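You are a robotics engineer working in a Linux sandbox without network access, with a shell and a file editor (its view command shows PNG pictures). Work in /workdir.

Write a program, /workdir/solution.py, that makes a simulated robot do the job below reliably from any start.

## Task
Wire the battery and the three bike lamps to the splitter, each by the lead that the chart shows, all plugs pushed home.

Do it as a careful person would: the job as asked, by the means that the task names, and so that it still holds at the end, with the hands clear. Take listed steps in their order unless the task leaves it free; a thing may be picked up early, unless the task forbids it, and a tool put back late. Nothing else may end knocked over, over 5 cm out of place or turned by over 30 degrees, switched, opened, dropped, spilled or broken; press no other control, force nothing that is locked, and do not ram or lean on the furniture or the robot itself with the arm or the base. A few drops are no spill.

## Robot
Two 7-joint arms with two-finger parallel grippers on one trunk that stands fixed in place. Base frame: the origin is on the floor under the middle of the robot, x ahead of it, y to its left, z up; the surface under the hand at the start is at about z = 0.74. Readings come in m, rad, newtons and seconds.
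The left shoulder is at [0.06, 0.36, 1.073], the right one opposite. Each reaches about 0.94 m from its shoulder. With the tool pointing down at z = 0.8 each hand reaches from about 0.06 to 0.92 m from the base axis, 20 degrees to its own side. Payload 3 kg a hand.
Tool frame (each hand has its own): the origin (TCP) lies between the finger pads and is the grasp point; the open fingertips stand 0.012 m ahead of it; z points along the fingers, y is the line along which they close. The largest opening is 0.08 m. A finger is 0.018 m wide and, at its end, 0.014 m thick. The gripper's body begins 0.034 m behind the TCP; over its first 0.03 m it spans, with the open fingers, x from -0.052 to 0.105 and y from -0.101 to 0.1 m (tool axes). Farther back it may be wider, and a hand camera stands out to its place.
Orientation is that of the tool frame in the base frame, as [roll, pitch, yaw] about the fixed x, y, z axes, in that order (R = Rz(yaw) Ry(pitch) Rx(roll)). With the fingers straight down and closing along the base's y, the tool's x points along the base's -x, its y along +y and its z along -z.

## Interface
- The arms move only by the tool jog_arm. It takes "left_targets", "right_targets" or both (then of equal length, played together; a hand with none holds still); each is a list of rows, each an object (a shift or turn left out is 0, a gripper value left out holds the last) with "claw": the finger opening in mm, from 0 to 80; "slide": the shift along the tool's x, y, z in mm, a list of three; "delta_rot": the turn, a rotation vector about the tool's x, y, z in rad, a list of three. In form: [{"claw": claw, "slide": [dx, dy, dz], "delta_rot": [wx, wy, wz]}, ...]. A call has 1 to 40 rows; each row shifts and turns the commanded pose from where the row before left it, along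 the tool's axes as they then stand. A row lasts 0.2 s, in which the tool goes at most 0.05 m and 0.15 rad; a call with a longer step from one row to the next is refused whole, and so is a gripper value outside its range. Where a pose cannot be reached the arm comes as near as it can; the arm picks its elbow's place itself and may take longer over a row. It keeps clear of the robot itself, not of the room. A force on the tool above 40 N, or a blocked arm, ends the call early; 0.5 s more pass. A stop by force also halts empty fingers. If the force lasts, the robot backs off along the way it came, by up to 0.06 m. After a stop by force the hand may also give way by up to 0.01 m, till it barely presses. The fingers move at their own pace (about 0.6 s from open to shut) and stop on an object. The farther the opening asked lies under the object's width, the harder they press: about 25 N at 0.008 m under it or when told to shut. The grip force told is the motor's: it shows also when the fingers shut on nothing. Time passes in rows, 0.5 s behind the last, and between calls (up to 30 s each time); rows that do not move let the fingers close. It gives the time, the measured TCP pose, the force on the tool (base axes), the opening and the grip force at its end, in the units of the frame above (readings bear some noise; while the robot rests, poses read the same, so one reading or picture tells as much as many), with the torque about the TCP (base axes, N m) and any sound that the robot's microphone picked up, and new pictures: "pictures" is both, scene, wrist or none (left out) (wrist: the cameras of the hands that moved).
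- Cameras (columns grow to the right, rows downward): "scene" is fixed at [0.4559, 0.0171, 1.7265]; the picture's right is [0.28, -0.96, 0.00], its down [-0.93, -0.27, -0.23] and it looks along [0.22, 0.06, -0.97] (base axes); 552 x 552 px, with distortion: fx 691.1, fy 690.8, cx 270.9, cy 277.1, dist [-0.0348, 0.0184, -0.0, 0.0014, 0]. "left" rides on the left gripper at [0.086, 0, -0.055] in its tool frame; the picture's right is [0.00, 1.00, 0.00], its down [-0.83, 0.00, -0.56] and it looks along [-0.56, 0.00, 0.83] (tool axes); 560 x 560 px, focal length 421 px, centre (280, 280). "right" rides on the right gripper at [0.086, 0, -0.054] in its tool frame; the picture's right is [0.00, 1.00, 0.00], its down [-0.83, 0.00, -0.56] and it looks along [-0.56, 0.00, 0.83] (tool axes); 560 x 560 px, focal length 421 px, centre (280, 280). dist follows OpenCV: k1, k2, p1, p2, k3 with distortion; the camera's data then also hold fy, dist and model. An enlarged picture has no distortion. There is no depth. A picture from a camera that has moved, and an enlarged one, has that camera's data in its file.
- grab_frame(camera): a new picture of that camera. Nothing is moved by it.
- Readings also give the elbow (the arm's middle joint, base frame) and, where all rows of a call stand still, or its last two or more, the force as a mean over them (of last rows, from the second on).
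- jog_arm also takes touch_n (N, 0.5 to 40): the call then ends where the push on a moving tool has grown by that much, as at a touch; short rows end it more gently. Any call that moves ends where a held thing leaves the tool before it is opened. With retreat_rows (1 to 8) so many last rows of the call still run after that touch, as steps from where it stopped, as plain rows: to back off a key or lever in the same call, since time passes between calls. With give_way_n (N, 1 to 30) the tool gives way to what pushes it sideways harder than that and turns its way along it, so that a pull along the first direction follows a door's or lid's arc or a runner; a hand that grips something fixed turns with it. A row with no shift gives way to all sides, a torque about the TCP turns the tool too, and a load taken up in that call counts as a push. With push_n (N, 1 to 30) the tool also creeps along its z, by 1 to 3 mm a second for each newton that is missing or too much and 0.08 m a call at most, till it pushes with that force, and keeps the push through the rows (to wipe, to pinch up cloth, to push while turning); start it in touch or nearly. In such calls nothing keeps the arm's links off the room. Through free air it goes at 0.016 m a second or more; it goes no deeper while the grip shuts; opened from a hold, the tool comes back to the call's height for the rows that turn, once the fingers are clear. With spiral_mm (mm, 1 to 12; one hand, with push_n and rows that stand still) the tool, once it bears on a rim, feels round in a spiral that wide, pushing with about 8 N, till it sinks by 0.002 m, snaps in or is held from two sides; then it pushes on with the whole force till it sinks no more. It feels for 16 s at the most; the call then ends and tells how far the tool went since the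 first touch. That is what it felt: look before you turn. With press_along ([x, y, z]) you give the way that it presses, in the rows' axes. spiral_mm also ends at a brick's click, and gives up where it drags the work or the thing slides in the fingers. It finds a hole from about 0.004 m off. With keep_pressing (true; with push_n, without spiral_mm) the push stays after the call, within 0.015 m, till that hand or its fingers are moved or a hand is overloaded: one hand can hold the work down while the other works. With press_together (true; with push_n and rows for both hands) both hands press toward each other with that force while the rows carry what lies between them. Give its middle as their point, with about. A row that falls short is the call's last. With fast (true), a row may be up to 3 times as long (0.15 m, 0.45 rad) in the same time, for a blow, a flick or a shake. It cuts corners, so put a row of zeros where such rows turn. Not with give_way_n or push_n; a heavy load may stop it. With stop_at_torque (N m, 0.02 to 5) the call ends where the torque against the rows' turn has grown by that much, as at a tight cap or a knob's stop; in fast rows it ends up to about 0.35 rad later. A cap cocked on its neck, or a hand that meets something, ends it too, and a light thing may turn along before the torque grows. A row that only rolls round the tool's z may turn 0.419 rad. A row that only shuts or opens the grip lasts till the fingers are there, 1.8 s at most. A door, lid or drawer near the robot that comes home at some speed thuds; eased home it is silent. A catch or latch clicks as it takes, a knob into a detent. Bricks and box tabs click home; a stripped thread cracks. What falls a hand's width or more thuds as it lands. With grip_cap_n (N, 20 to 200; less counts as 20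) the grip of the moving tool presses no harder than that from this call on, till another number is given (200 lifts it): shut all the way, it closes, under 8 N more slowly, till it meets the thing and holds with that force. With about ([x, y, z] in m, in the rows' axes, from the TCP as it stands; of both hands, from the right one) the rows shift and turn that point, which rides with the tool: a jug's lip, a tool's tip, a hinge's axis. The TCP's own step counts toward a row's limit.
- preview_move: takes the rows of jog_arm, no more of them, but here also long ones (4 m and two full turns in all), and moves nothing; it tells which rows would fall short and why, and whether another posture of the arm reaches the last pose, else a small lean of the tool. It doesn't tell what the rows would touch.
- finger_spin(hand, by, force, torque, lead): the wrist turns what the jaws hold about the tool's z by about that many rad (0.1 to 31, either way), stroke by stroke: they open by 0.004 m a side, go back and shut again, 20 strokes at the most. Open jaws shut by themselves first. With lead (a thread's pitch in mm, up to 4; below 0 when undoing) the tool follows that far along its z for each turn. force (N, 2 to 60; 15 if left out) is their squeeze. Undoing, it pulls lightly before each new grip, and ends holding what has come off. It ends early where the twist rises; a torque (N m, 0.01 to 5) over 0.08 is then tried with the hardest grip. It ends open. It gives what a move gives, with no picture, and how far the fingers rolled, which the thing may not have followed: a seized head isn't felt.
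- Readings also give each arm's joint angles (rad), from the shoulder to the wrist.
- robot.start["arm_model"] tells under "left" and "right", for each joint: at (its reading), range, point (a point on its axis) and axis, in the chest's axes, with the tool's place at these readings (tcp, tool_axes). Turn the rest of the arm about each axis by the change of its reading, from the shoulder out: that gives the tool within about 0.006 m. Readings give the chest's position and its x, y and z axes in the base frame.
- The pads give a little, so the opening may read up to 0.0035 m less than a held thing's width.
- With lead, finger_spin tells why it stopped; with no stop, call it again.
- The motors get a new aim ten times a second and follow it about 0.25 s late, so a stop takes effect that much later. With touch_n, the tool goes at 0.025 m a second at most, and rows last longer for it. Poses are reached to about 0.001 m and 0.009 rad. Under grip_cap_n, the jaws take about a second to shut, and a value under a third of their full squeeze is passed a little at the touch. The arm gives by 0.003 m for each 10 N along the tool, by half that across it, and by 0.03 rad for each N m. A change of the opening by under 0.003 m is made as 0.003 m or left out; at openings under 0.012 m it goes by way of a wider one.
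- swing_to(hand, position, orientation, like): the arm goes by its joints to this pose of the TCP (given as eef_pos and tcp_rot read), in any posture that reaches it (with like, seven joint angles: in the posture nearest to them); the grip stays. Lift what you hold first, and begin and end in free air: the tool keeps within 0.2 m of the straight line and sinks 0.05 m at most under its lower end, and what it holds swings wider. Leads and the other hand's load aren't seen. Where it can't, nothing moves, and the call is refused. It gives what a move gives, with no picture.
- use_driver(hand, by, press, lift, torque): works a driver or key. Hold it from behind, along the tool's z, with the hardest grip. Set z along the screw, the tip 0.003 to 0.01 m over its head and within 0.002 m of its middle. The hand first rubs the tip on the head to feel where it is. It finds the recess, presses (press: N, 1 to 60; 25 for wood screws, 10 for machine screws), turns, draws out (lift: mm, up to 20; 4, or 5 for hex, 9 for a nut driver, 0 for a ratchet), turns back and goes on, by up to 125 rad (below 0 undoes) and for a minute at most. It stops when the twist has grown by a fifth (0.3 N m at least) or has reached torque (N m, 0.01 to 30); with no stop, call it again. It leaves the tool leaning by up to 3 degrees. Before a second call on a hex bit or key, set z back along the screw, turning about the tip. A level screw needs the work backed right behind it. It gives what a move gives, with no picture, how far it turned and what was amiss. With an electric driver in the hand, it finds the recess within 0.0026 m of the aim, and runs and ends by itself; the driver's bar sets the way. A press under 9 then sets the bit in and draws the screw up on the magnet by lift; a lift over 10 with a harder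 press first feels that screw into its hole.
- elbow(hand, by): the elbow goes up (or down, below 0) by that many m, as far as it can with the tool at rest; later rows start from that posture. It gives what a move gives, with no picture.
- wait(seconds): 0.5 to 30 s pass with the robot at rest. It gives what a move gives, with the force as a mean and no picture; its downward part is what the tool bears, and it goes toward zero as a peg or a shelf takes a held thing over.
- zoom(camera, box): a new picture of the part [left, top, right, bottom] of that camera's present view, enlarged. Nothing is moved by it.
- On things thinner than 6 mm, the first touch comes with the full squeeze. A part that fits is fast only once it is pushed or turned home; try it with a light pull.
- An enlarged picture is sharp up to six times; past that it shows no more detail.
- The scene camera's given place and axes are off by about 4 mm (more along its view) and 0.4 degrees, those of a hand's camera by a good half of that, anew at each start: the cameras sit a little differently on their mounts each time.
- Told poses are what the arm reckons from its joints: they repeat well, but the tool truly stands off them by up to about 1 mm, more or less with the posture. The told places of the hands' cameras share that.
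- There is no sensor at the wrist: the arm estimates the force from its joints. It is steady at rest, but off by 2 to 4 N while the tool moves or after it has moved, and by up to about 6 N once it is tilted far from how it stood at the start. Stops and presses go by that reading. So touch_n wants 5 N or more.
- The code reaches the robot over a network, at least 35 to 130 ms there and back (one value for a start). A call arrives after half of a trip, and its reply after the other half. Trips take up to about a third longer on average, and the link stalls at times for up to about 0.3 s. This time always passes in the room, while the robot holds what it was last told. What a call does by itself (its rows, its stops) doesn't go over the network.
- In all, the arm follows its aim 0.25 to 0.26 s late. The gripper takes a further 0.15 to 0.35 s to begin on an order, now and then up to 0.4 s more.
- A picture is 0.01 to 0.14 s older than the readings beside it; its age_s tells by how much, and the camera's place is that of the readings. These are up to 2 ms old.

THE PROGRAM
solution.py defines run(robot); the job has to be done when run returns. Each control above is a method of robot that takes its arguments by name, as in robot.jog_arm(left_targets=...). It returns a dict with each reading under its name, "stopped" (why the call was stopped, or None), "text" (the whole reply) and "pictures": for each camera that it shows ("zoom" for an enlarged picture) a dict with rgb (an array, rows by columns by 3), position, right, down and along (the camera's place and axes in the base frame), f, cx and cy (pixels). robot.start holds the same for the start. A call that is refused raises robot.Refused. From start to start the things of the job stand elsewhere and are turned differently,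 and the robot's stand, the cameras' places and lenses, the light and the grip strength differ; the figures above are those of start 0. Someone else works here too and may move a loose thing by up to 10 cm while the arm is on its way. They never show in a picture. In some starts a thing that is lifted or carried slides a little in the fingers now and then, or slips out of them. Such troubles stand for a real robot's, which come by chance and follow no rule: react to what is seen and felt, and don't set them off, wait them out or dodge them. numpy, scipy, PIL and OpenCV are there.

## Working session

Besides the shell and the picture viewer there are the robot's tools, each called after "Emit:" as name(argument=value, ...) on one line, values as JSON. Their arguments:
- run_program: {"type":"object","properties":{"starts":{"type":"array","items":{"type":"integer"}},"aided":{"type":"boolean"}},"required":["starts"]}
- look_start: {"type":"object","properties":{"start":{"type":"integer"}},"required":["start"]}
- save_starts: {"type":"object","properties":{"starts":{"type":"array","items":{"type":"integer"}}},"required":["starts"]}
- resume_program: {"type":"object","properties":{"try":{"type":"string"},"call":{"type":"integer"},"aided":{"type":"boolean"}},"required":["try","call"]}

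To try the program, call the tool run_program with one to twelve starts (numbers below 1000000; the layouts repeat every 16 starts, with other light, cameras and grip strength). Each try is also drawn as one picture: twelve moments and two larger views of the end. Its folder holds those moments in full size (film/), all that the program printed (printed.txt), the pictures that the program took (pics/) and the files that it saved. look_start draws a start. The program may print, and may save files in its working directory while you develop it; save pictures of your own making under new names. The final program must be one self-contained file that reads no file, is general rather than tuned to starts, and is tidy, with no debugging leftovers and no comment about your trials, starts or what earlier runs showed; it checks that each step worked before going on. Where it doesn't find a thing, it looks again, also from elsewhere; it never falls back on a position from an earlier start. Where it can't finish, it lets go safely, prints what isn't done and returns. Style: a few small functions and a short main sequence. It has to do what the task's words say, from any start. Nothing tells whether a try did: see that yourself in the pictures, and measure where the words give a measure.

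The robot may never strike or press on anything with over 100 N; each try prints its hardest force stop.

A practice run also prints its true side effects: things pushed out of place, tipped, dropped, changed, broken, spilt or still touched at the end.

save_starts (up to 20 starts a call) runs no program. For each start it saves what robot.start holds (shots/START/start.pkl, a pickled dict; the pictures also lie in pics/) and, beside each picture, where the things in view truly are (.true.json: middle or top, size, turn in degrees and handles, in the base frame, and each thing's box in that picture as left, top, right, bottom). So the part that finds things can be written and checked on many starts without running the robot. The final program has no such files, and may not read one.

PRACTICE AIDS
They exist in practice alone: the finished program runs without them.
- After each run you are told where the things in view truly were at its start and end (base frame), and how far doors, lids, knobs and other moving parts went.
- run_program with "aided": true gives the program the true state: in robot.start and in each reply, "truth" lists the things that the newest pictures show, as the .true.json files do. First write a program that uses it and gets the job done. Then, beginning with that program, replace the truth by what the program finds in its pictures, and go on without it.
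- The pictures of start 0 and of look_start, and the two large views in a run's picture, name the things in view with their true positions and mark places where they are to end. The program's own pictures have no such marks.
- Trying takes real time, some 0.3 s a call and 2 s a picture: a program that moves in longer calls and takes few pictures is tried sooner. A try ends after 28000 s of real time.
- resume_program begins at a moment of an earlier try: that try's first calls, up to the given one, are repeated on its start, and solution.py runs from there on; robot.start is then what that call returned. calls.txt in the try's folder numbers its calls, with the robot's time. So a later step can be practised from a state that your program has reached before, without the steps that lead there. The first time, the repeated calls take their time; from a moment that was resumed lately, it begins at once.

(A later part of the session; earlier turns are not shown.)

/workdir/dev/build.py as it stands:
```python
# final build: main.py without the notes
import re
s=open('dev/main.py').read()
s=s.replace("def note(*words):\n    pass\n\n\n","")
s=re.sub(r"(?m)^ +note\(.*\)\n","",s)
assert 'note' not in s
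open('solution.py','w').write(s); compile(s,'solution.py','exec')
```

View /tmp/m.png

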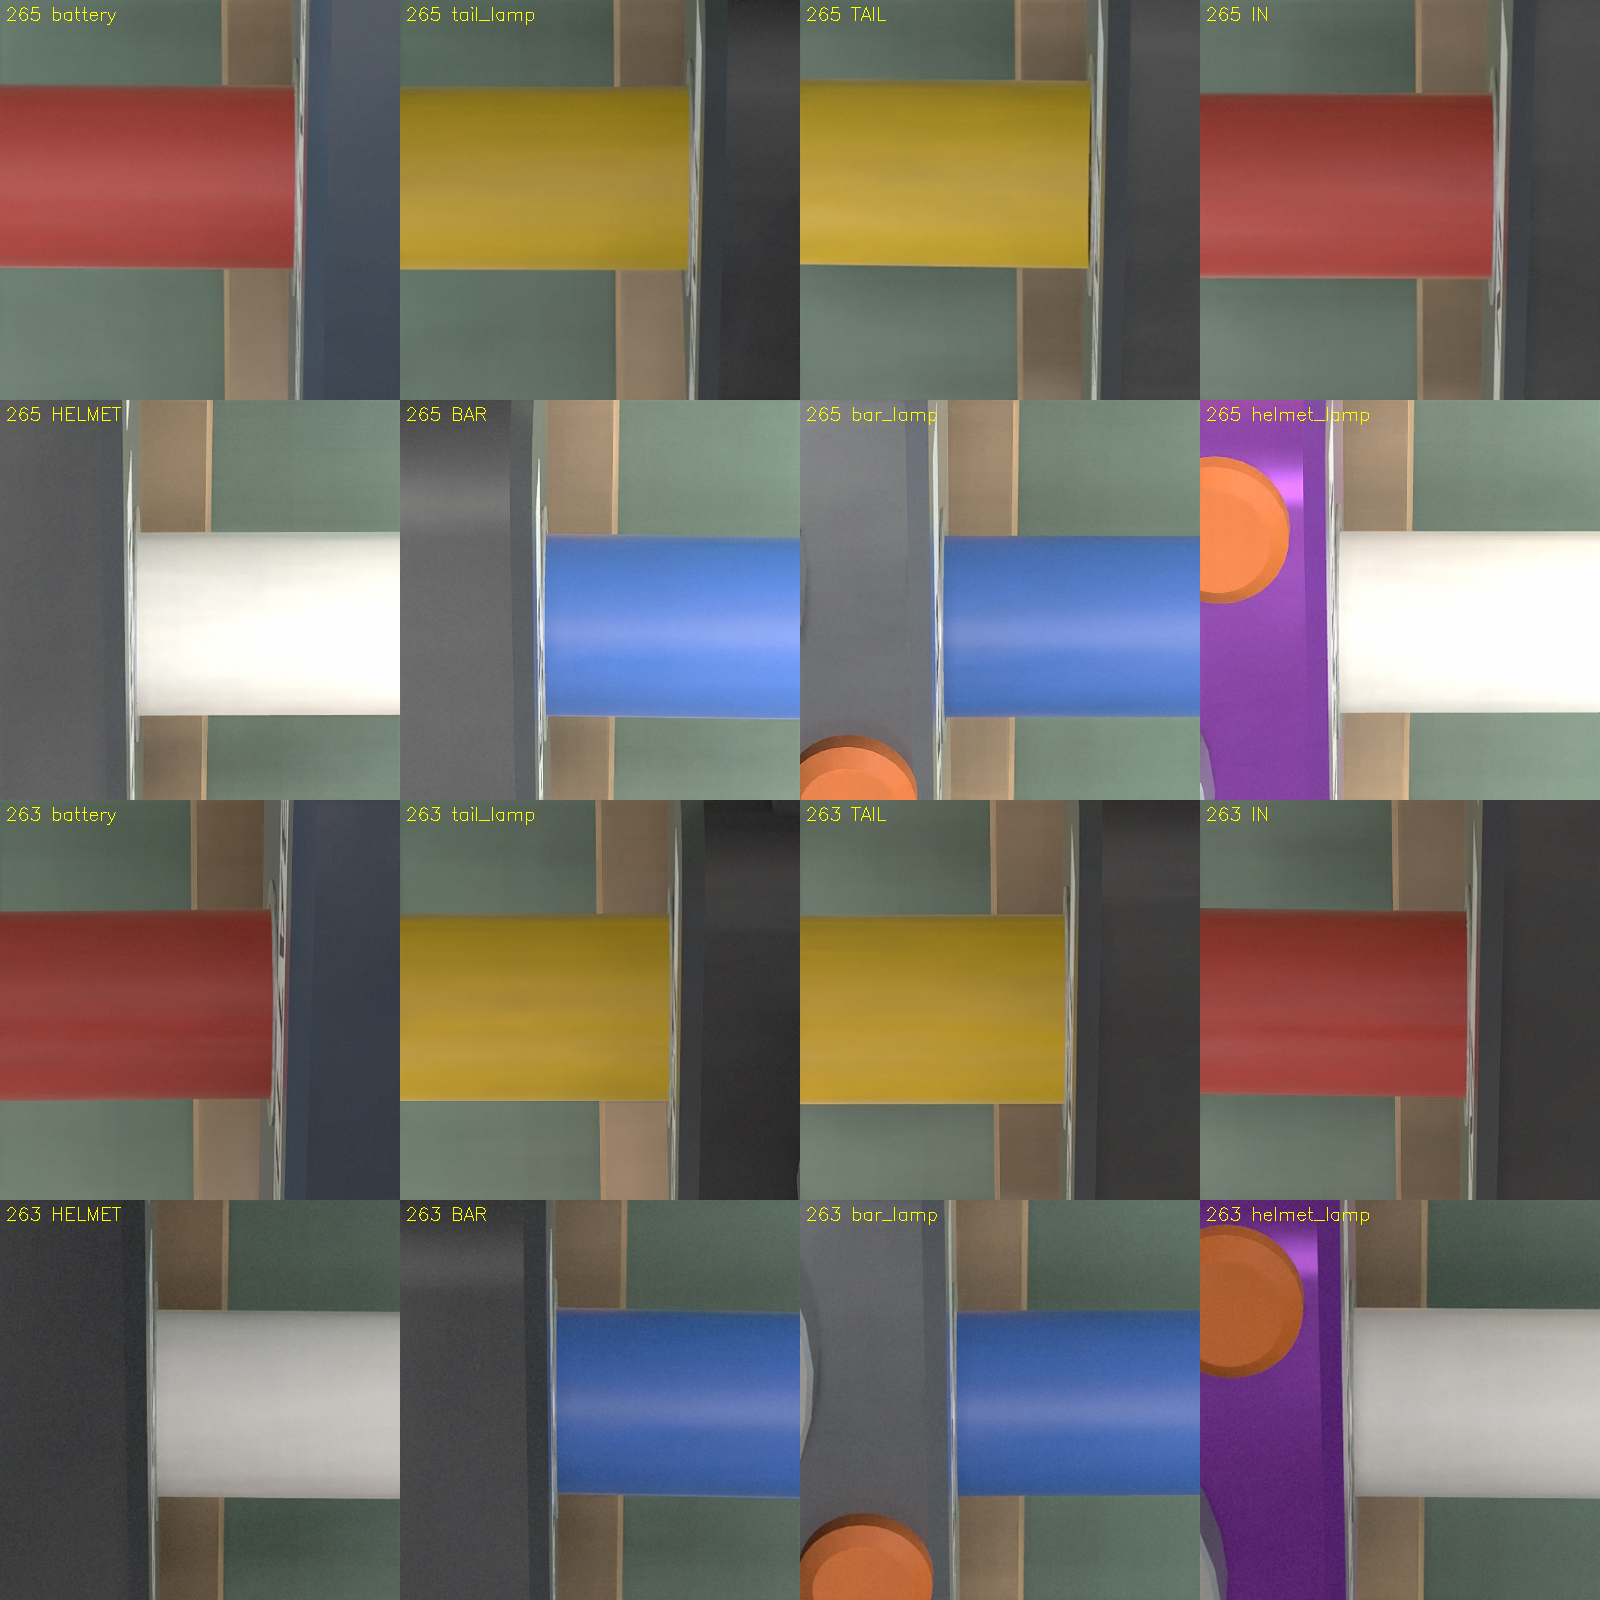

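```bash
cd /workdir && ls runs/069_start263/pics | head -12; python - <<'EOF'
import cv2, numpy as np, glob
T=[]
for d in ('069_start263','069_start256','069_start258'):
    fs=sorted(glob.glob(f'runs/{d}/pics/*.png'))[:7]
    fs=[f for f in fs if 'scene' not in f][:6]
    T.append(np.hstack([cv2.resize(cv2.imread(f),(330,330),interpolation=cv2.INTER_AREA) for f in fs]))
cv2.imwrite('/tmp/m.png',np.vstack(T))
EOF
```

```text
000_left.json
000_left.png
000_right.json
000_right.png
000_scene.json
000_scene.png
001_left.json
001_left.png
001_right.json
001_right.png
002_left.json
002_left.png
```

View /tmp/m.png

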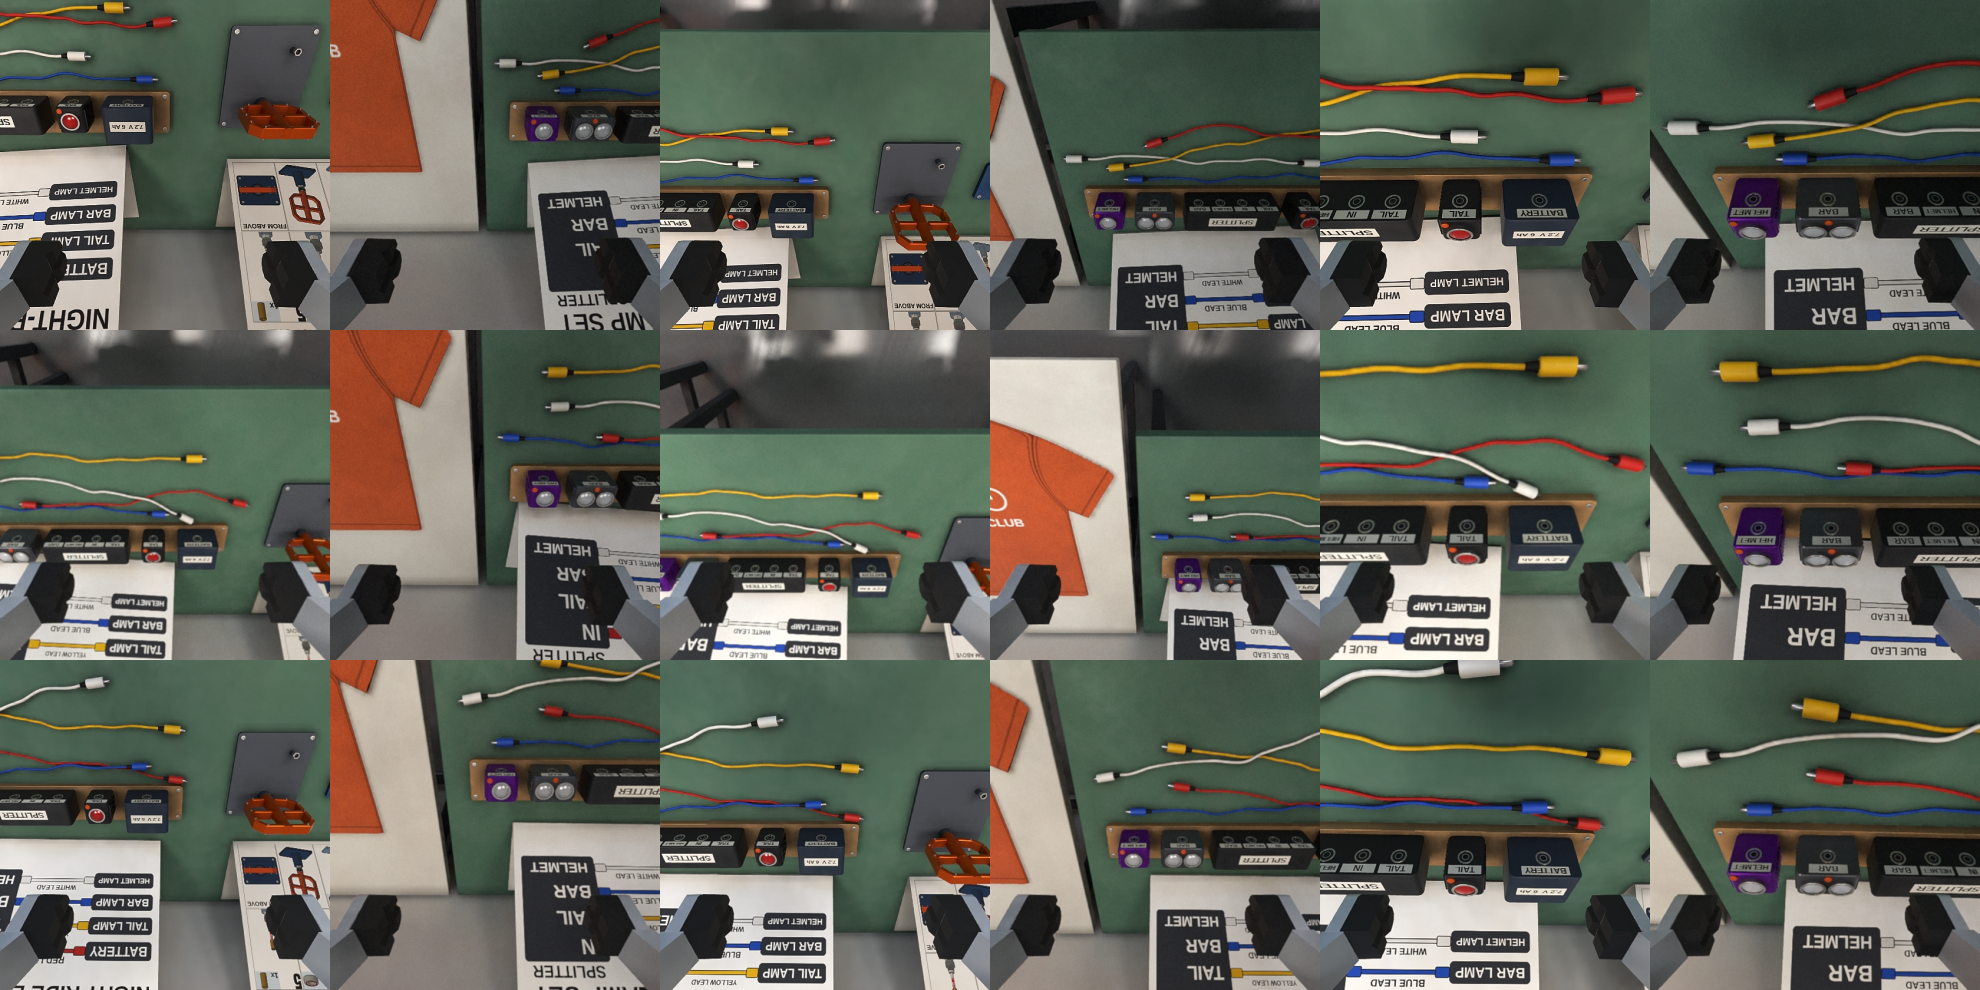

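```bash
cd /workdir && python dev/build.py && cp solution.py dev/final_v8.py && grep -c "note\|open(\|pickle\|imwrite" solution.py; awk 'length>120' solution.py | wc -l; wc -l solution.py; python -m pyflakes solution.py 2>&1 | head; grep -n "print(" solution.py; md5sum solution.py
```

```text
0
0
927 solution.py
python3.13: No module named pyflakes
796:        print('Trying again:', trouble)
924:        print('Stopped:', trouble)
927:    print('Not plugged in: ' + ', '.join(missing) if missing else 'All eight plugs are home.')
a3214d3e6c282302748d5b8b8c866416  solution.py
```

Emit:
run_program(starts=[320,321,322,323,324,325,326,327,328,329,330,331])

```text
start 320: the program ran to its end; ended at 615 s after 276 calls; force stops 0; side effects: none; picture: runs/072_start320/film.png
truly, at the start (base frame, m): blue lead middle [0.719, 0.016, 0.743]; blue plug middle [0.731, 0.218, 0.746], turned -3.0 degrees; blue plug middle [0.708, -0.185, 0.746], turned 177.0 degrees; red lead middle [0.698, 0.173, 0.743]; red plug middle [0.704, 0.37, 0.746], turned -16.0 degrees; red plug middle [0.707, -0.026, 0.746], turned 175.0 degrees; white lead middle [0.677, 0.084, 0.744]; white plug middle [0.742, 0.272, 0.746], turned -31.0 degrees; white plug middle [0.659, -0.114, 0.746], turned -178.0 degrees; yellow lead middle [0.612, 0.077, 0.743]; yellow plug middle [0.611, 0.279, 0.746], turned 0.0 degrees; yellow plug middle [0.612, -0.125, 0.746], turned -180.0 degrees; pedal platform middle [0.777, 0.51, 0.81], turned -90.0 degrees; spindle nut middle [0.694, 0.54, 0.763], turned -90.0 degrees
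truly, at the end (base frame, m): blue lead middle [0.644, -0.009, 0.762]; blue plug middle [0.749, 0.023, 0.782], turned -90.0 degrees; blue plug middle [0.749, -0.053, 0.782], turned -90.0 degrees; red lead middle [0.654, 0.194, 0.759]; red plug middle [0.749, 0.292, 0.782], turned -90.0 degrees; red plug middle [0.749, 0.099, 0.782], turned -90.0 degrees; white lead middle [0.651, -0.035, 0.767]; white plug middle [0.749, 0.061, 0.782], turned -90.0 degrees; white plug middle [0.749, -0.132, 0.782], turned -90.0 degrees; yellow lead middle [0.645, 0.164, 0.762]; yellow plug middle [0.749, 0.208, 0.782], turned -90.0 degrees; yellow plug middle [0.749, 0.137, 0.782], turned -90.0 degrees; pedal platform middle [0.777, 0.51, 0.81], turned -90.0 degrees; wiring chart middle [0.948, 0.034, 0.873], turned -96.0 degrees
All eight plugs are home.

start 321: the program ran to its end; ended at 619 s after 268 calls; force stops 0; side effects: none; picture: runs/072_start321/film.png
truly, at the start (base frame, m): blue lead middle [0.642, 0.003, 0.743]; blue plug middle [0.64, 0.205, 0.746], turned 0.0 degrees; blue plug middle [0.643, -0.199, 0.746], turned -180.0 degrees; red lead middle [0.597, 0.072, 0.743]; red plug middle [0.607, 0.273, 0.746], turned -2.0 degrees; red plug middle [0.59, -0.13, 0.746], turned 179.0 degrees; white lead middle [0.572, -0.029, 0.743]; white plug middle [0.547, 0.171, 0.746], turned 7.0 degrees; white plug middle [0.598, -0.229, 0.746], turned -172.0 degrees; yellow lead middle [0.477, 0.007, 0.743]; yellow plug middle [0.477, 0.209, 0.746], turned 0.0 degrees; yellow plug middle [0.476, -0.194, 0.746], turned 180.0 degrees; pedal platform middle [0.677, 0.46, 0.81], turned -90.0 degrees; wiring chart middle [0.856, 0.087, 0.873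], turned -88.0 degrees
truly, at the end (base frame, m): blue lead middle [0.544, -0.058, 0.762]; blue plug middle [0.649, -0.027, 0.782], turned -90.0 degrees; blue plug middle [0.649, -0.103, 0.782], turned -90.0 degrees; red lead middle [0.553, 0.146, 0.76]; red plug middle [0.649, 0.242, 0.782], turned -90.0 degrees; red plug middle [0.649, 0.049, 0.782], turned -90.0 degrees; white lead middle [0.552, -0.085, 0.767]; white plug middle [0.649, 0.011, 0.782], turned -90.0 degrees; white plug middle [0.649, -0.182, 0.782], turned -90.0 degrees; yellow lead middle [0.545, 0.114, 0.762]; yellow plug middle [0.649, 0.158, 0.782], turned -90.0 degrees; yellow plug middle [0.649, 0.087, 0.782], turned -90.0 degrees; pedal platform middle [0.677, 0.46, 0.81], turned -90.0 degrees; wiring chart middle [0.856, 0.087, 0.873], turned -88.0 degrees
All eight plugs are home.

start 322: the program ran to its end; ended at 621 s after 275 calls; force stops 0; side effects: none; picture: runs/072_start322/film.png
truly, at the start (base frame, m): blue lead middle [0.577, -0.023, 0.744]; blue plug middle [0.57, 0.179, 0.747], turned 1.0 degrees; blue plug middle [0.58, -0.225, 0.746], turned -179.0 degrees; red lead middle [0.563, 0.044, 0.743]; red plug middle [0.595, 0.243, 0.746], turned -8.0 degrees; red plug middle [0.535, -0.156, 0.746], turned 171.0 degrees; white lead middle [0.482, -0.076, 0.744]; white plug middle [0.442, 0.12, 0.746], turned 7.0 degrees; white plug middle [0.518, -0.274, 0.746], turned -170.0 degrees; yellow lead middle [0.496, 0.034, 0.743]; yellow plug middle [0.507, 0.235, 0.746], turned -5.0 degrees; yellow plug middle [0.473, -0.167, 0.746], turned 172.0 degrees; pedal platform middle [0.627, 0.41, 0.81], turned -90.0 degrees; spindle nut middle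 [0.544, 0.44, 0.763], turned -90.0 degrees; wiring chart middle [0.831, 0.003, 0.873], turned -91.0 degrees
truly, at the end (base frame, m): blue lead middle [0.494, -0.108, 0.763]; blue plug middle [0.599, -0.077, 0.782], turned -90.0 degrees; blue plug middle [0.599, -0.153, 0.782], turned -90.0 degrees; red lead middle [0.502, 0.094, 0.762]; red plug middle [0.599, 0.192, 0.782], turned 90.0 degrees; red plug middle [0.599, -0.001, 0.782], turned 90.0 degrees; white lead middle [0.502, -0.136, 0.767]; white plug middle [0.599, -0.039, 0.782], turned -90.0 degrees; white plug middle [0.599, -0.232, 0.782], turned -90.0 degrees; yellow lead middle [0.495, 0.065, 0.762]; yellow plug middle [0.599, 0.108, 0.782], turned -90.0 degrees; yellow plug middle [0.599, 0.037, 0.782], turned -90.0 degrees; pedal platform middle [0.627, 0.41, 0.81], turned -90.0 degrees; wiring chart middle [0.831, 0.003, 0.873], turned -91.0 degrees
All eight plugs are home.

start 323: the program ran to its end; ended at 648 s after 283 calls; force stops 0; side effects: none; picture: runs/072_start323/film.png
truly, at the start (base frame, m): blue lead middle [0.586, -0.015, 0.743]; blue plug middle [0.592, 0.187, 0.746], turned -2.0 degrees; blue plug middle [0.578, -0.216, 0.746], turned 178.0 degrees; red lead middle [0.547, 0.081, 0.744]; red plug middle [0.572, 0.281, 0.746], turned -1.0 degrees; red plug middle [0.526, -0.119, 0.746], turned 177.0 degrees; white lead middle [0.473, -0.035, 0.743]; white plug middle [0.508, 0.164, 0.746], turned -10.0 degrees; white plug middle [0.439, -0.234, 0.746], turned 170.0 degrees; yellow lead middle [0.551, 0.077, 0.743]; yellow plug middle [0.512, 0.274, 0.746], turned 1.0 degrees; yellow plug middle [0.595, -0.12, 0.747], turned -172.0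 degrees; pedal platform middle [0.627, 0.46, 0.81], turned -90.0 degrees; wiring chart middle [0.806, 0.038, 0.873], turned -94.0 degrees
truly, at the end (base frame, m): blue lead middle [0.494, -0.057, 0.762]; blue plug middle [0.599, -0.027, 0.782], turned -90.0 degrees; blue plug middle [0.599, -0.103, 0.782], turned -90.0 degrees; red lead middle [0.502, 0.145, 0.765]; red plug middle [0.599, 0.242, 0.782], turned -90.0 degrees; red plug middle [0.599, 0.049, 0.782], turned -90.0 degrees; white lead middle [0.502, -0.086, 0.767]; white plug middle [0.599, 0.011, 0.782], turned -90.0 degrees; white plug middle [0.599, -0.182, 0.782], turned -90.0 degrees; yellow lead middle [0.495, 0.113, 0.762]; yellow plug middle [0.599, 0.158, 0.782], turned -90.0 degrees; yellow plug middle [0.599, 0.087, 0.782], turned -90.0 degrees; pedal platform middle [0.627, 0.46, 0.81], turned -90.0 degrees; wiring chart middle [0.806, 0.038, 0.873], turned -94.0 degrees
All eight plugs are home.

start 324: the program ran to its end; ended at 600 s after 270 calls; force stops 0; side effects: none; picture: runs/072_start324/film.png
truly, at the start (base frame, m): blue lead middle [0.683, -0.102, 0.743]; blue plug middle [0.695, 0.1, 0.746], turned -5.0 degrees; blue plug middle [0.678, -0.303, 0.746], turned 179.0 degrees; red lead middle [0.665, -0.033, 0.743]; red plug middle [0.687, 0.167, 0.746], turned -7.0 degrees; red plug middle [0.645, -0.234, 0.746], turned 174.0 degrees; white lead middle [0.581, -0.008, 0.743]; white plug middle [0.642, 0.184, 0.746], turned -16.0 degrees; white plug middle [0.522, -0.201, 0.746], turned 165.0 degrees; yellow lead middle [0.547, -0.11, 0.744]; yellow plug middle [0.565, 0.09, 0.746], turned -14.0 degrees; yellow plug middle [0.535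, -0.312, 0.746], turned 172.0 degrees; pedal platform middle [0.727, 0.36, 0.81], turned -90.0 degrees; spindle nut middle [0.644, 0.39, 0.763], turned -90.0 degrees
truly, at the end (base frame, m): blue lead middle [0.594, -0.159, 0.762]; blue plug middle [0.699, -0.127, 0.782], turned -90.0 degrees; blue plug middle [0.699, -0.203, 0.782], turned -90.0 degrees; red lead middle [0.603, 0.045, 0.76]; red plug middle [0.699, 0.142, 0.782], turned -90.0 degrees; red plug middle [0.699, -0.051, 0.782], turned -90.0 degrees; white lead middle [0.602, -0.186, 0.768]; white plug middle [0.699, -0.089, 0.782], turned -90.0 degrees; white plug middle [0.699, -0.282, 0.782], turned -90.0 degrees; yellow lead middle [0.595, 0.014, 0.762]; yellow plug middle [0.699, 0.058, 0.782], turned -90.0 degrees; yellow plug middle [0.699, -0.013, 0.782], turned -90.0 degrees; pedal platform middle [0.727, 0.36, 0.81], turned -90.0 degrees; wiring chart middle [0.916, -0.136, 0.873], turned -86.0 degrees
All eight plugs are home.

start 325: the program ran to its end; ended at 592 s after 270 calls; force stops 0; side effects: none; picture: runs/072_start325/film.png
truly, at the start (base frame, m): blue lead middle [0.739, 0.109, 0.743]; blue plug middle [0.732, 0.311, 0.746], turned 2.0 degrees; blue plug middle [0.745, -0.092, 0.746], turned -178.0 degrees; red lead middle [0.708, 0.199, 0.743]; red plug middle [0.714, 0.401, 0.746], turned -1.0 degrees; red plug middle [0.704, -0.003, 0.746], turned 179.0 degrees; white lead middle [0.626, 0.017, 0.743]; white plug middle [0.647, 0.218, 0.746], turned -6.0 degrees; white plug middle [0.605, -0.184, 0.746], turned 173.0 degrees; yellow lead middle [0.609, 0.126, 0.743]; yellow plug middle [0.623, 0.326, 0.746], turned -3.0 degrees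; yellow plug middle [0.562, -0.069, 0.746], turned 156.0 degrees; pedal platform middle [0.777, 0.51, 0.81], turned -90.0 degrees; spindle nut middle [0.694, 0.54, 0.763], turned -90.0 degrees
truly, at the end (base frame, m): blue lead middle [0.644, -0.008, 0.762]; blue plug middle [0.749, 0.023, 0.782], turned -90.0 degrees; blue plug middle [0.749, -0.053, 0.782], turned -89.0 degrees; red lead middle [0.653, 0.196, 0.76]; red plug middle [0.749, 0.292, 0.782], turned -90.0 degrees; red plug middle [0.749, 0.099, 0.782], turned -90.0 degrees; white lead middle [0.652, -0.037, 0.767]; white plug middle [0.749, 0.061, 0.782], turned -90.0 degrees; white plug middle [0.749, -0.132, 0.782], turned -90.0 degrees; yellow lead middle [0.645, 0.164, 0.762]; yellow plug middle [0.749, 0.208, 0.782], turned -90.0 degrees; yellow plug middle [0.749, 0.137, 0.782], turned -90.0 degrees; pedal platform middle [0.777, 0.51, 0.81], turned -90.0 degrees; wiring chart middle [0.971, 0.071, 0.873], turned -89.0 degrees
All eight plugs are home.

start 326: the program ran to its end; ended at 589 s after 260 calls; force stops 0; side effects: none; picture: runs/072_start326/film.png
truly, at the start (base frame, m): blue lead middle [0.585, 0.01, 0.743]; blue plug middle [0.596, 0.211, 0.746], turned -3.0 degrees; blue plug middle [0.573, -0.192, 0.746], turned 177.0 degrees; red lead middle [0.534, 0.043, 0.743]; red plug middle [0.528, 0.245, 0.746], turned 2.0 degrees; red plug middle [0.54, -0.159, 0.746], turned -178.0 degrees; white lead middle [0.488, -0.068, 0.744]; white plug middle [0.411, 0.11, 0.746], turned 41.0 degrees; white plug middle [0.502, -0.266, 0.746], turned -179.0 degrees; yellow lead middle [0.494, 0.12, 0.743]; yellow plug middle [0.514, 0.321, 0.746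], turned -6.0 degrees; yellow plug middle [0.474, -0.081, 0.746], turned 174.0 degrees; pedal platform middle [0.627, 0.41, 0.81], turned -90.0 degrees; wiring chart middle [0.794, -0.006, 0.873], turned -93.0 degrees
truly, at the end (base frame, m): blue lead middle [0.493, -0.107, 0.764]; blue plug middle [0.599, -0.077, 0.782], turned -89.0 degrees; blue plug middle [0.599, -0.153, 0.782], turned -91.0 degrees; red lead middle [0.503, 0.095, 0.76]; red plug middle [0.599, 0.192, 0.782], turned -90.0 degrees; red plug middle [0.599, -0.001, 0.782], turned -90.0 degrees; white lead middle [0.502, -0.135, 0.769]; white plug middle [0.599, -0.039, 0.782], turned -90.0 degrees; white plug middle [0.599, -0.232, 0.782], turned -90.0 degrees; yellow lead middle [0.495, 0.065, 0.762]; yellow plug middle [0.599, 0.108, 0.782], turned -90.0 degrees; yellow plug middle [0.599, 0.037, 0.782], turned -90.0 degrees; pedal platform middle [0.627, 0.41, 0.81], turned -90.0 degrees; wiring chart middle [0.794, -0.006, 0.873], turned -93.0 degrees
All eight plugs are home.

start 327: the program ran to its end; ended at 687 s after 302 calls; force stops 0; side effects: none; picture: runs/072_start327/film.png
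truly, at the start (base frame, m): blue lead middle [0.638, -0.036, 0.743]; blue plug middle [0.638, 0.166, 0.746], turned 0.0 degrees; blue plug middle [0.637, -0.237, 0.746], turned 180.0 degrees; red lead middle [0.55, -0.006, 0.744]; red plug middle [0.559, 0.195, 0.746], turned 6.0 degrees; red plug middle [0.563, -0.203, 0.746], turned -159.0 degrees; white lead middle [0.598, -0.137, 0.743]; white plug middle [0.603, 0.065, 0.746], turned -1.0 degrees; white plug middle [0.594, -0.339, 0.746], turned 180.0 degrees; yellow lead middle [0.569, -0.071, 0.744]; yellow plug middle [0.541, 0.128, 0.746], turned -1.0 degrees; yellow plug middle [0.611, -0.268, 0.747], turned -172.0 degrees; pedal platform middle [0.677, 0.36, 0.81], turned -90.0 degrees; wiring chart middle [0.868, -0.077, 0.873], turned -86.0 degrees
truly, at the end (base frame, m): blue lead middle [0.544, -0.154, 0.763]; blue plug middle [0.649, -0.127, 0.782], turned -90.0 degrees; blue plug middle [0.649, -0.203, 0.782], turned -90.0 degrees; red lead middle [0.55, 0.044, 0.771]; red plug middle [0.649, 0.142, 0.782], turned 90.0 degrees; red plug middle [0.649, -0.051, 0.782], turned 90.0 degrees; white lead middle [0.551, -0.181, 0.767]; white plug middle [0.649, -0.089, 0.782], turned -90.0 degrees; white plug middle [0.649, -0.282, 0.782], turned -90.0 degrees; yellow lead middle [0.543, 0.026, 0.766]; yellow plug middle [0.649, 0.058, 0.782], turned 90.0 degrees; yellow plug middle [0.649, -0.013, 0.782], turned 90.0 degrees; pedal platform middle [0.677, 0.36, 0.81], turned -90.0 degrees; wiring chart middle [0.868, -0.077, 0.873], turned -86.0 degrees
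All eight plugs are home.

start 328: the program ran to its end; ended at 631 s after 282 calls; force stops 0; side effects: none; picture: runs/072_start328/film.png
truly, at the start (base frame, m): blue lead middle [0.581, -0.028, 0.743]; blue plug middle [0.574, 0.174, 0.746], turned 2.0 degrees; blue plug middle [0.587, -0.23, 0.746], turned -178.0 degrees; red lead middle [0.559, -0.118, 0.743]; red plug middle [0.555, 0.084, 0.746], turned 1.0 degrees; red plug middle [0.564, -0.32, 0.746], turned -179.0 degrees; white lead middle [0.513, -0.102, 0.743]; white plug middle [0.512, 0.099, 0.746], turned 0.0 degrees; white plug middle [0.515, -0.304, 0.746], turned -180.0 degrees; yellow lead middle [0.479, 0.049, 0.743]; yellow plug middle [0.494, 0.25, 0.746], turned -4.0 degrees; yellow plug middle [0.463, -0.152, 0.746], turned 176.0 degrees; pedal platform middle [0.627, 0.36, 0.81], turned -90.0 degrees; spindle nut middle [0.544, 0.39, 0.763], turned -90.0 degrees; wiring chart middle [0.805, -0.104, 0.873], turned -84.0 degrees
truly, at the end (base frame, m): blue lead middle [0.494, -0.159, 0.762]; blue plug middle [0.599, -0.127, 0.782], turned -90.0 degrees; blue plug middle [0.599, -0.203, 0.782], turned -90.0 degrees; red lead middle [0.504, 0.046, 0.76]; red plug middle [0.599, 0.142, 0.782], turned -90.0 degrees; red plug middle [0.599, -0.051, 0.782], turned -90.0 degrees; white lead middle [0.502, -0.186, 0.767]; white plug middle [0.599, -0.089, 0.782], turned -90.0 degrees; white plug middle [0.599, -0.282, 0.782], turned -90.0 degrees; yellow lead middle [0.495, 0.014, 0.762]; yellow plug middle [0.599, 0.058, 0.782], turned -90.0 degrees; yellow plug middle [0.599, -0.013, 0.782], turned -90.0 degrees; pedal platform middle [0.627, 0.36,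 0.81], turned -90.0 degrees; spindle nut middle [0.544, 0.39, 0.763], turned -90.0 degrees; wiring chart middle [0.805, -0.104, 0.873], turned -84.0 degrees
All eight plugs are home.

start 329: the program ran to its end; ended at 616 s after 270 calls; force stops 0; side effects: none; picture: runs/072_start329/film.png
truly, at the start (base frame, m): blue lead middle [0.584, -0.057, 0.743]; blue plug middle [0.566, 0.143, 0.747], turned 17.0 degrees; blue plug middle [0.581, -0.258, 0.746], turned -178.0 degrees; red lead middle [0.575, 0.049, 0.744]; red plug middle [0.583, 0.25, 0.746], turned 0.0 degrees; red plug middle [0.548, -0.15, 0.746], turned 166.0 degrees; white lead middle [0.495, -0.089, 0.743]; white plug middle [0.527, 0.11, 0.746], turned -15.0 degrees; white plug middle [0.478, -0.29, 0.746], turned 175.0 degrees; yellow lead middle [0.488, 0.03, 0.743]; yellow plug middle [0.52, 0.229, 0.747], turned -9.0 degrees; yellow plug middle [0.457, -0.17, 0.747], turned 171.0 degrees; pedal platform middle [0.627, 0.41, 0.81], turned -90.0 degrees; wiring chart middle [0.801, -0.035, 0.873], turned -86.0 degrees
truly, at the end (base frame, m): blue lead middle [0.494, -0.107, 0.762]; blue plug middle [0.599, -0.077, 0.782], turned -90.0 degrees; blue plug middle [0.599, -0.153, 0.782], turned -90.0 degrees; red lead middle [0.503, 0.097, 0.76]; red plug middle [0.599, 0.192, 0.782], turned -90.0 degrees; red plug middle [0.599, -0.001, 0.782], turned -90.0 degrees; white lead middle [0.502, -0.135, 0.766]; white plug middle [0.599, -0.039, 0.782], turned -90.0 degrees; white plug middle [0.599, -0.232, 0.782], turned -90.0 degrees; yellow lead middle [0.495, 0.065, 0.762]; yellow plug middle [0.599, 0.108, 0.782], turned -90.0 degrees; yellow plug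 middle [0.599, 0.037, 0.782], turned -90.0 degrees; pedal platform middle [0.627, 0.41, 0.81], turned -90.0 degrees; wiring chart middle [0.801, -0.035, 0.873], turned -86.0 degrees
All eight plugs are home.

start 330: the program ran to its end; ended at 584 s after 255 calls; force stops 0; side effects: none; picture: runs/072_start330/film.png
truly, at the start (base frame, m): blue lead middle [0.555, -0.108, 0.743]; blue plug middle [0.559, 0.094, 0.746], turned -1.0 degrees; blue plug middle [0.55, -0.31, 0.746], turned 179.0 degrees; red lead middle [0.54, 0.008, 0.743]; red plug middle [0.554, 0.209, 0.746], turned -4.0 degrees; red plug middle [0.527, -0.193, 0.746], turned 176.0 degrees; white lead middle [0.499, -0.119, 0.743]; white plug middle [0.495, 0.083, 0.746], turned 1.0 degrees; white plug middle [0.504, -0.321, 0.746], turned -179.0 degrees; yellow lead middle [0.464, 0.025, 0.743]; yellow plug middle [0.498, 0.224, 0.746], turned -10.0 degrees; yellow plug middle [0.43, -0.174, 0.746], turned 170.0 degrees; pedal platform middle [0.627, 0.36, 0.81], turned -90.0 degrees; wiring chart middle [0.81, -0.036, 0.873], turned -96.0 degrees
truly, at the end (base frame, m): blue lead middle [0.494, -0.159, 0.762]; blue plug middle [0.599, -0.127, 0.782], turned -90.0 degrees; blue plug middle [0.599, -0.203, 0.782], turned -90.0 degrees; red lead middle [0.503, 0.046, 0.76]; red plug middle [0.599, 0.142, 0.782], turned -90.0 degrees; red plug middle [0.599, -0.051, 0.782], turned -90.0 degrees; white lead middle [0.502, -0.186, 0.767]; white plug middle [0.599, -0.089, 0.782], turned -90.0 degrees; white plug middle [0.599, -0.282, 0.782], turned -90.0 degrees; yellow lead middle [0.495, 0.015, 0.762]; yellow plug middle [0.599, 0.058, 0.782], turned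 -90.0 degrees; yellow plug middle [0.599, -0.013, 0.782], turned -90.0 degrees; pedal platform middle [0.627, 0.36, 0.81], turned -90.0 degrees; wiring chart middle [0.81, -0.036, 0.873], turned -96.0 degrees
All eight plugs are home.

start 331: the program ran to its end; ended at 605 s after 270 calls; force stops 0; side effects: none; picture: runs/072_start331/film.png
truly, at the start (base frame, m): blue lead middle [0.637, 0.022, 0.743]; blue plug middle [0.639, 0.223, 0.746], turned -1.0 degrees; blue plug middle [0.634, -0.18, 0.746], turned 179.0 degrees; red lead middle [0.597, 0.114, 0.743]; red plug middle [0.592, 0.315, 0.746], turned 1.0 degrees; red plug middle [0.603, -0.088, 0.746], turned -179.0 degrees; white lead middle [0.553, 0.015, 0.743]; white plug middle [0.564, 0.217, 0.746], turned -3.0 degrees; white plug middle [0.543, -0.186, 0.746], turned 177.0 degrees; yellow lead middle [0.53, 0.162, 0.743]; yellow plug middle [0.523, 0.364, 0.746], turned 2.0 degrees; yellow plug middle [0.536, -0.04, 0.746], turned -178.0 degrees; pedal platform middle [0.677, 0.51, 0.81], turned -90.0 degrees; wiring chart middle [0.856, 0.162, 0.873], turned -84.0 degrees
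truly, at the end (base frame, m): blue lead middle [0.544, -0.01, 0.762]; blue plug middle [0.649, 0.023, 0.782], turned -90.0 degrees; blue plug middle [0.649, -0.053, 0.782], turned -90.0 degrees; red lead middle [0.553, 0.194, 0.76]; red plug middle [0.649, 0.292, 0.782], turned -89.0 degrees; red plug middle [0.649, 0.099, 0.782], turned -90.0 degrees; white lead middle [0.555, -0.019, 0.769]; white plug middle [0.649, 0.061, 0.782], turned 90.0 degrees; white plug middle [0.649, -0.132, 0.782], turned 90.0 degrees; yellow lead middle [0.56, 0.131, 0.769]; yellow plug middle [0.649, 0.208, 0.782], turned 90.0 degrees; yellow plug middle [0.649, 0.137, 0.782], turned 90.0 degrees; pedal platform middle [0.677, 0.51, 0.81], turned -90.0 degrees; wiring chart middle [0.856, 0.162, 0.873], turned -84.0 degrees
All eight plugs are home.
```

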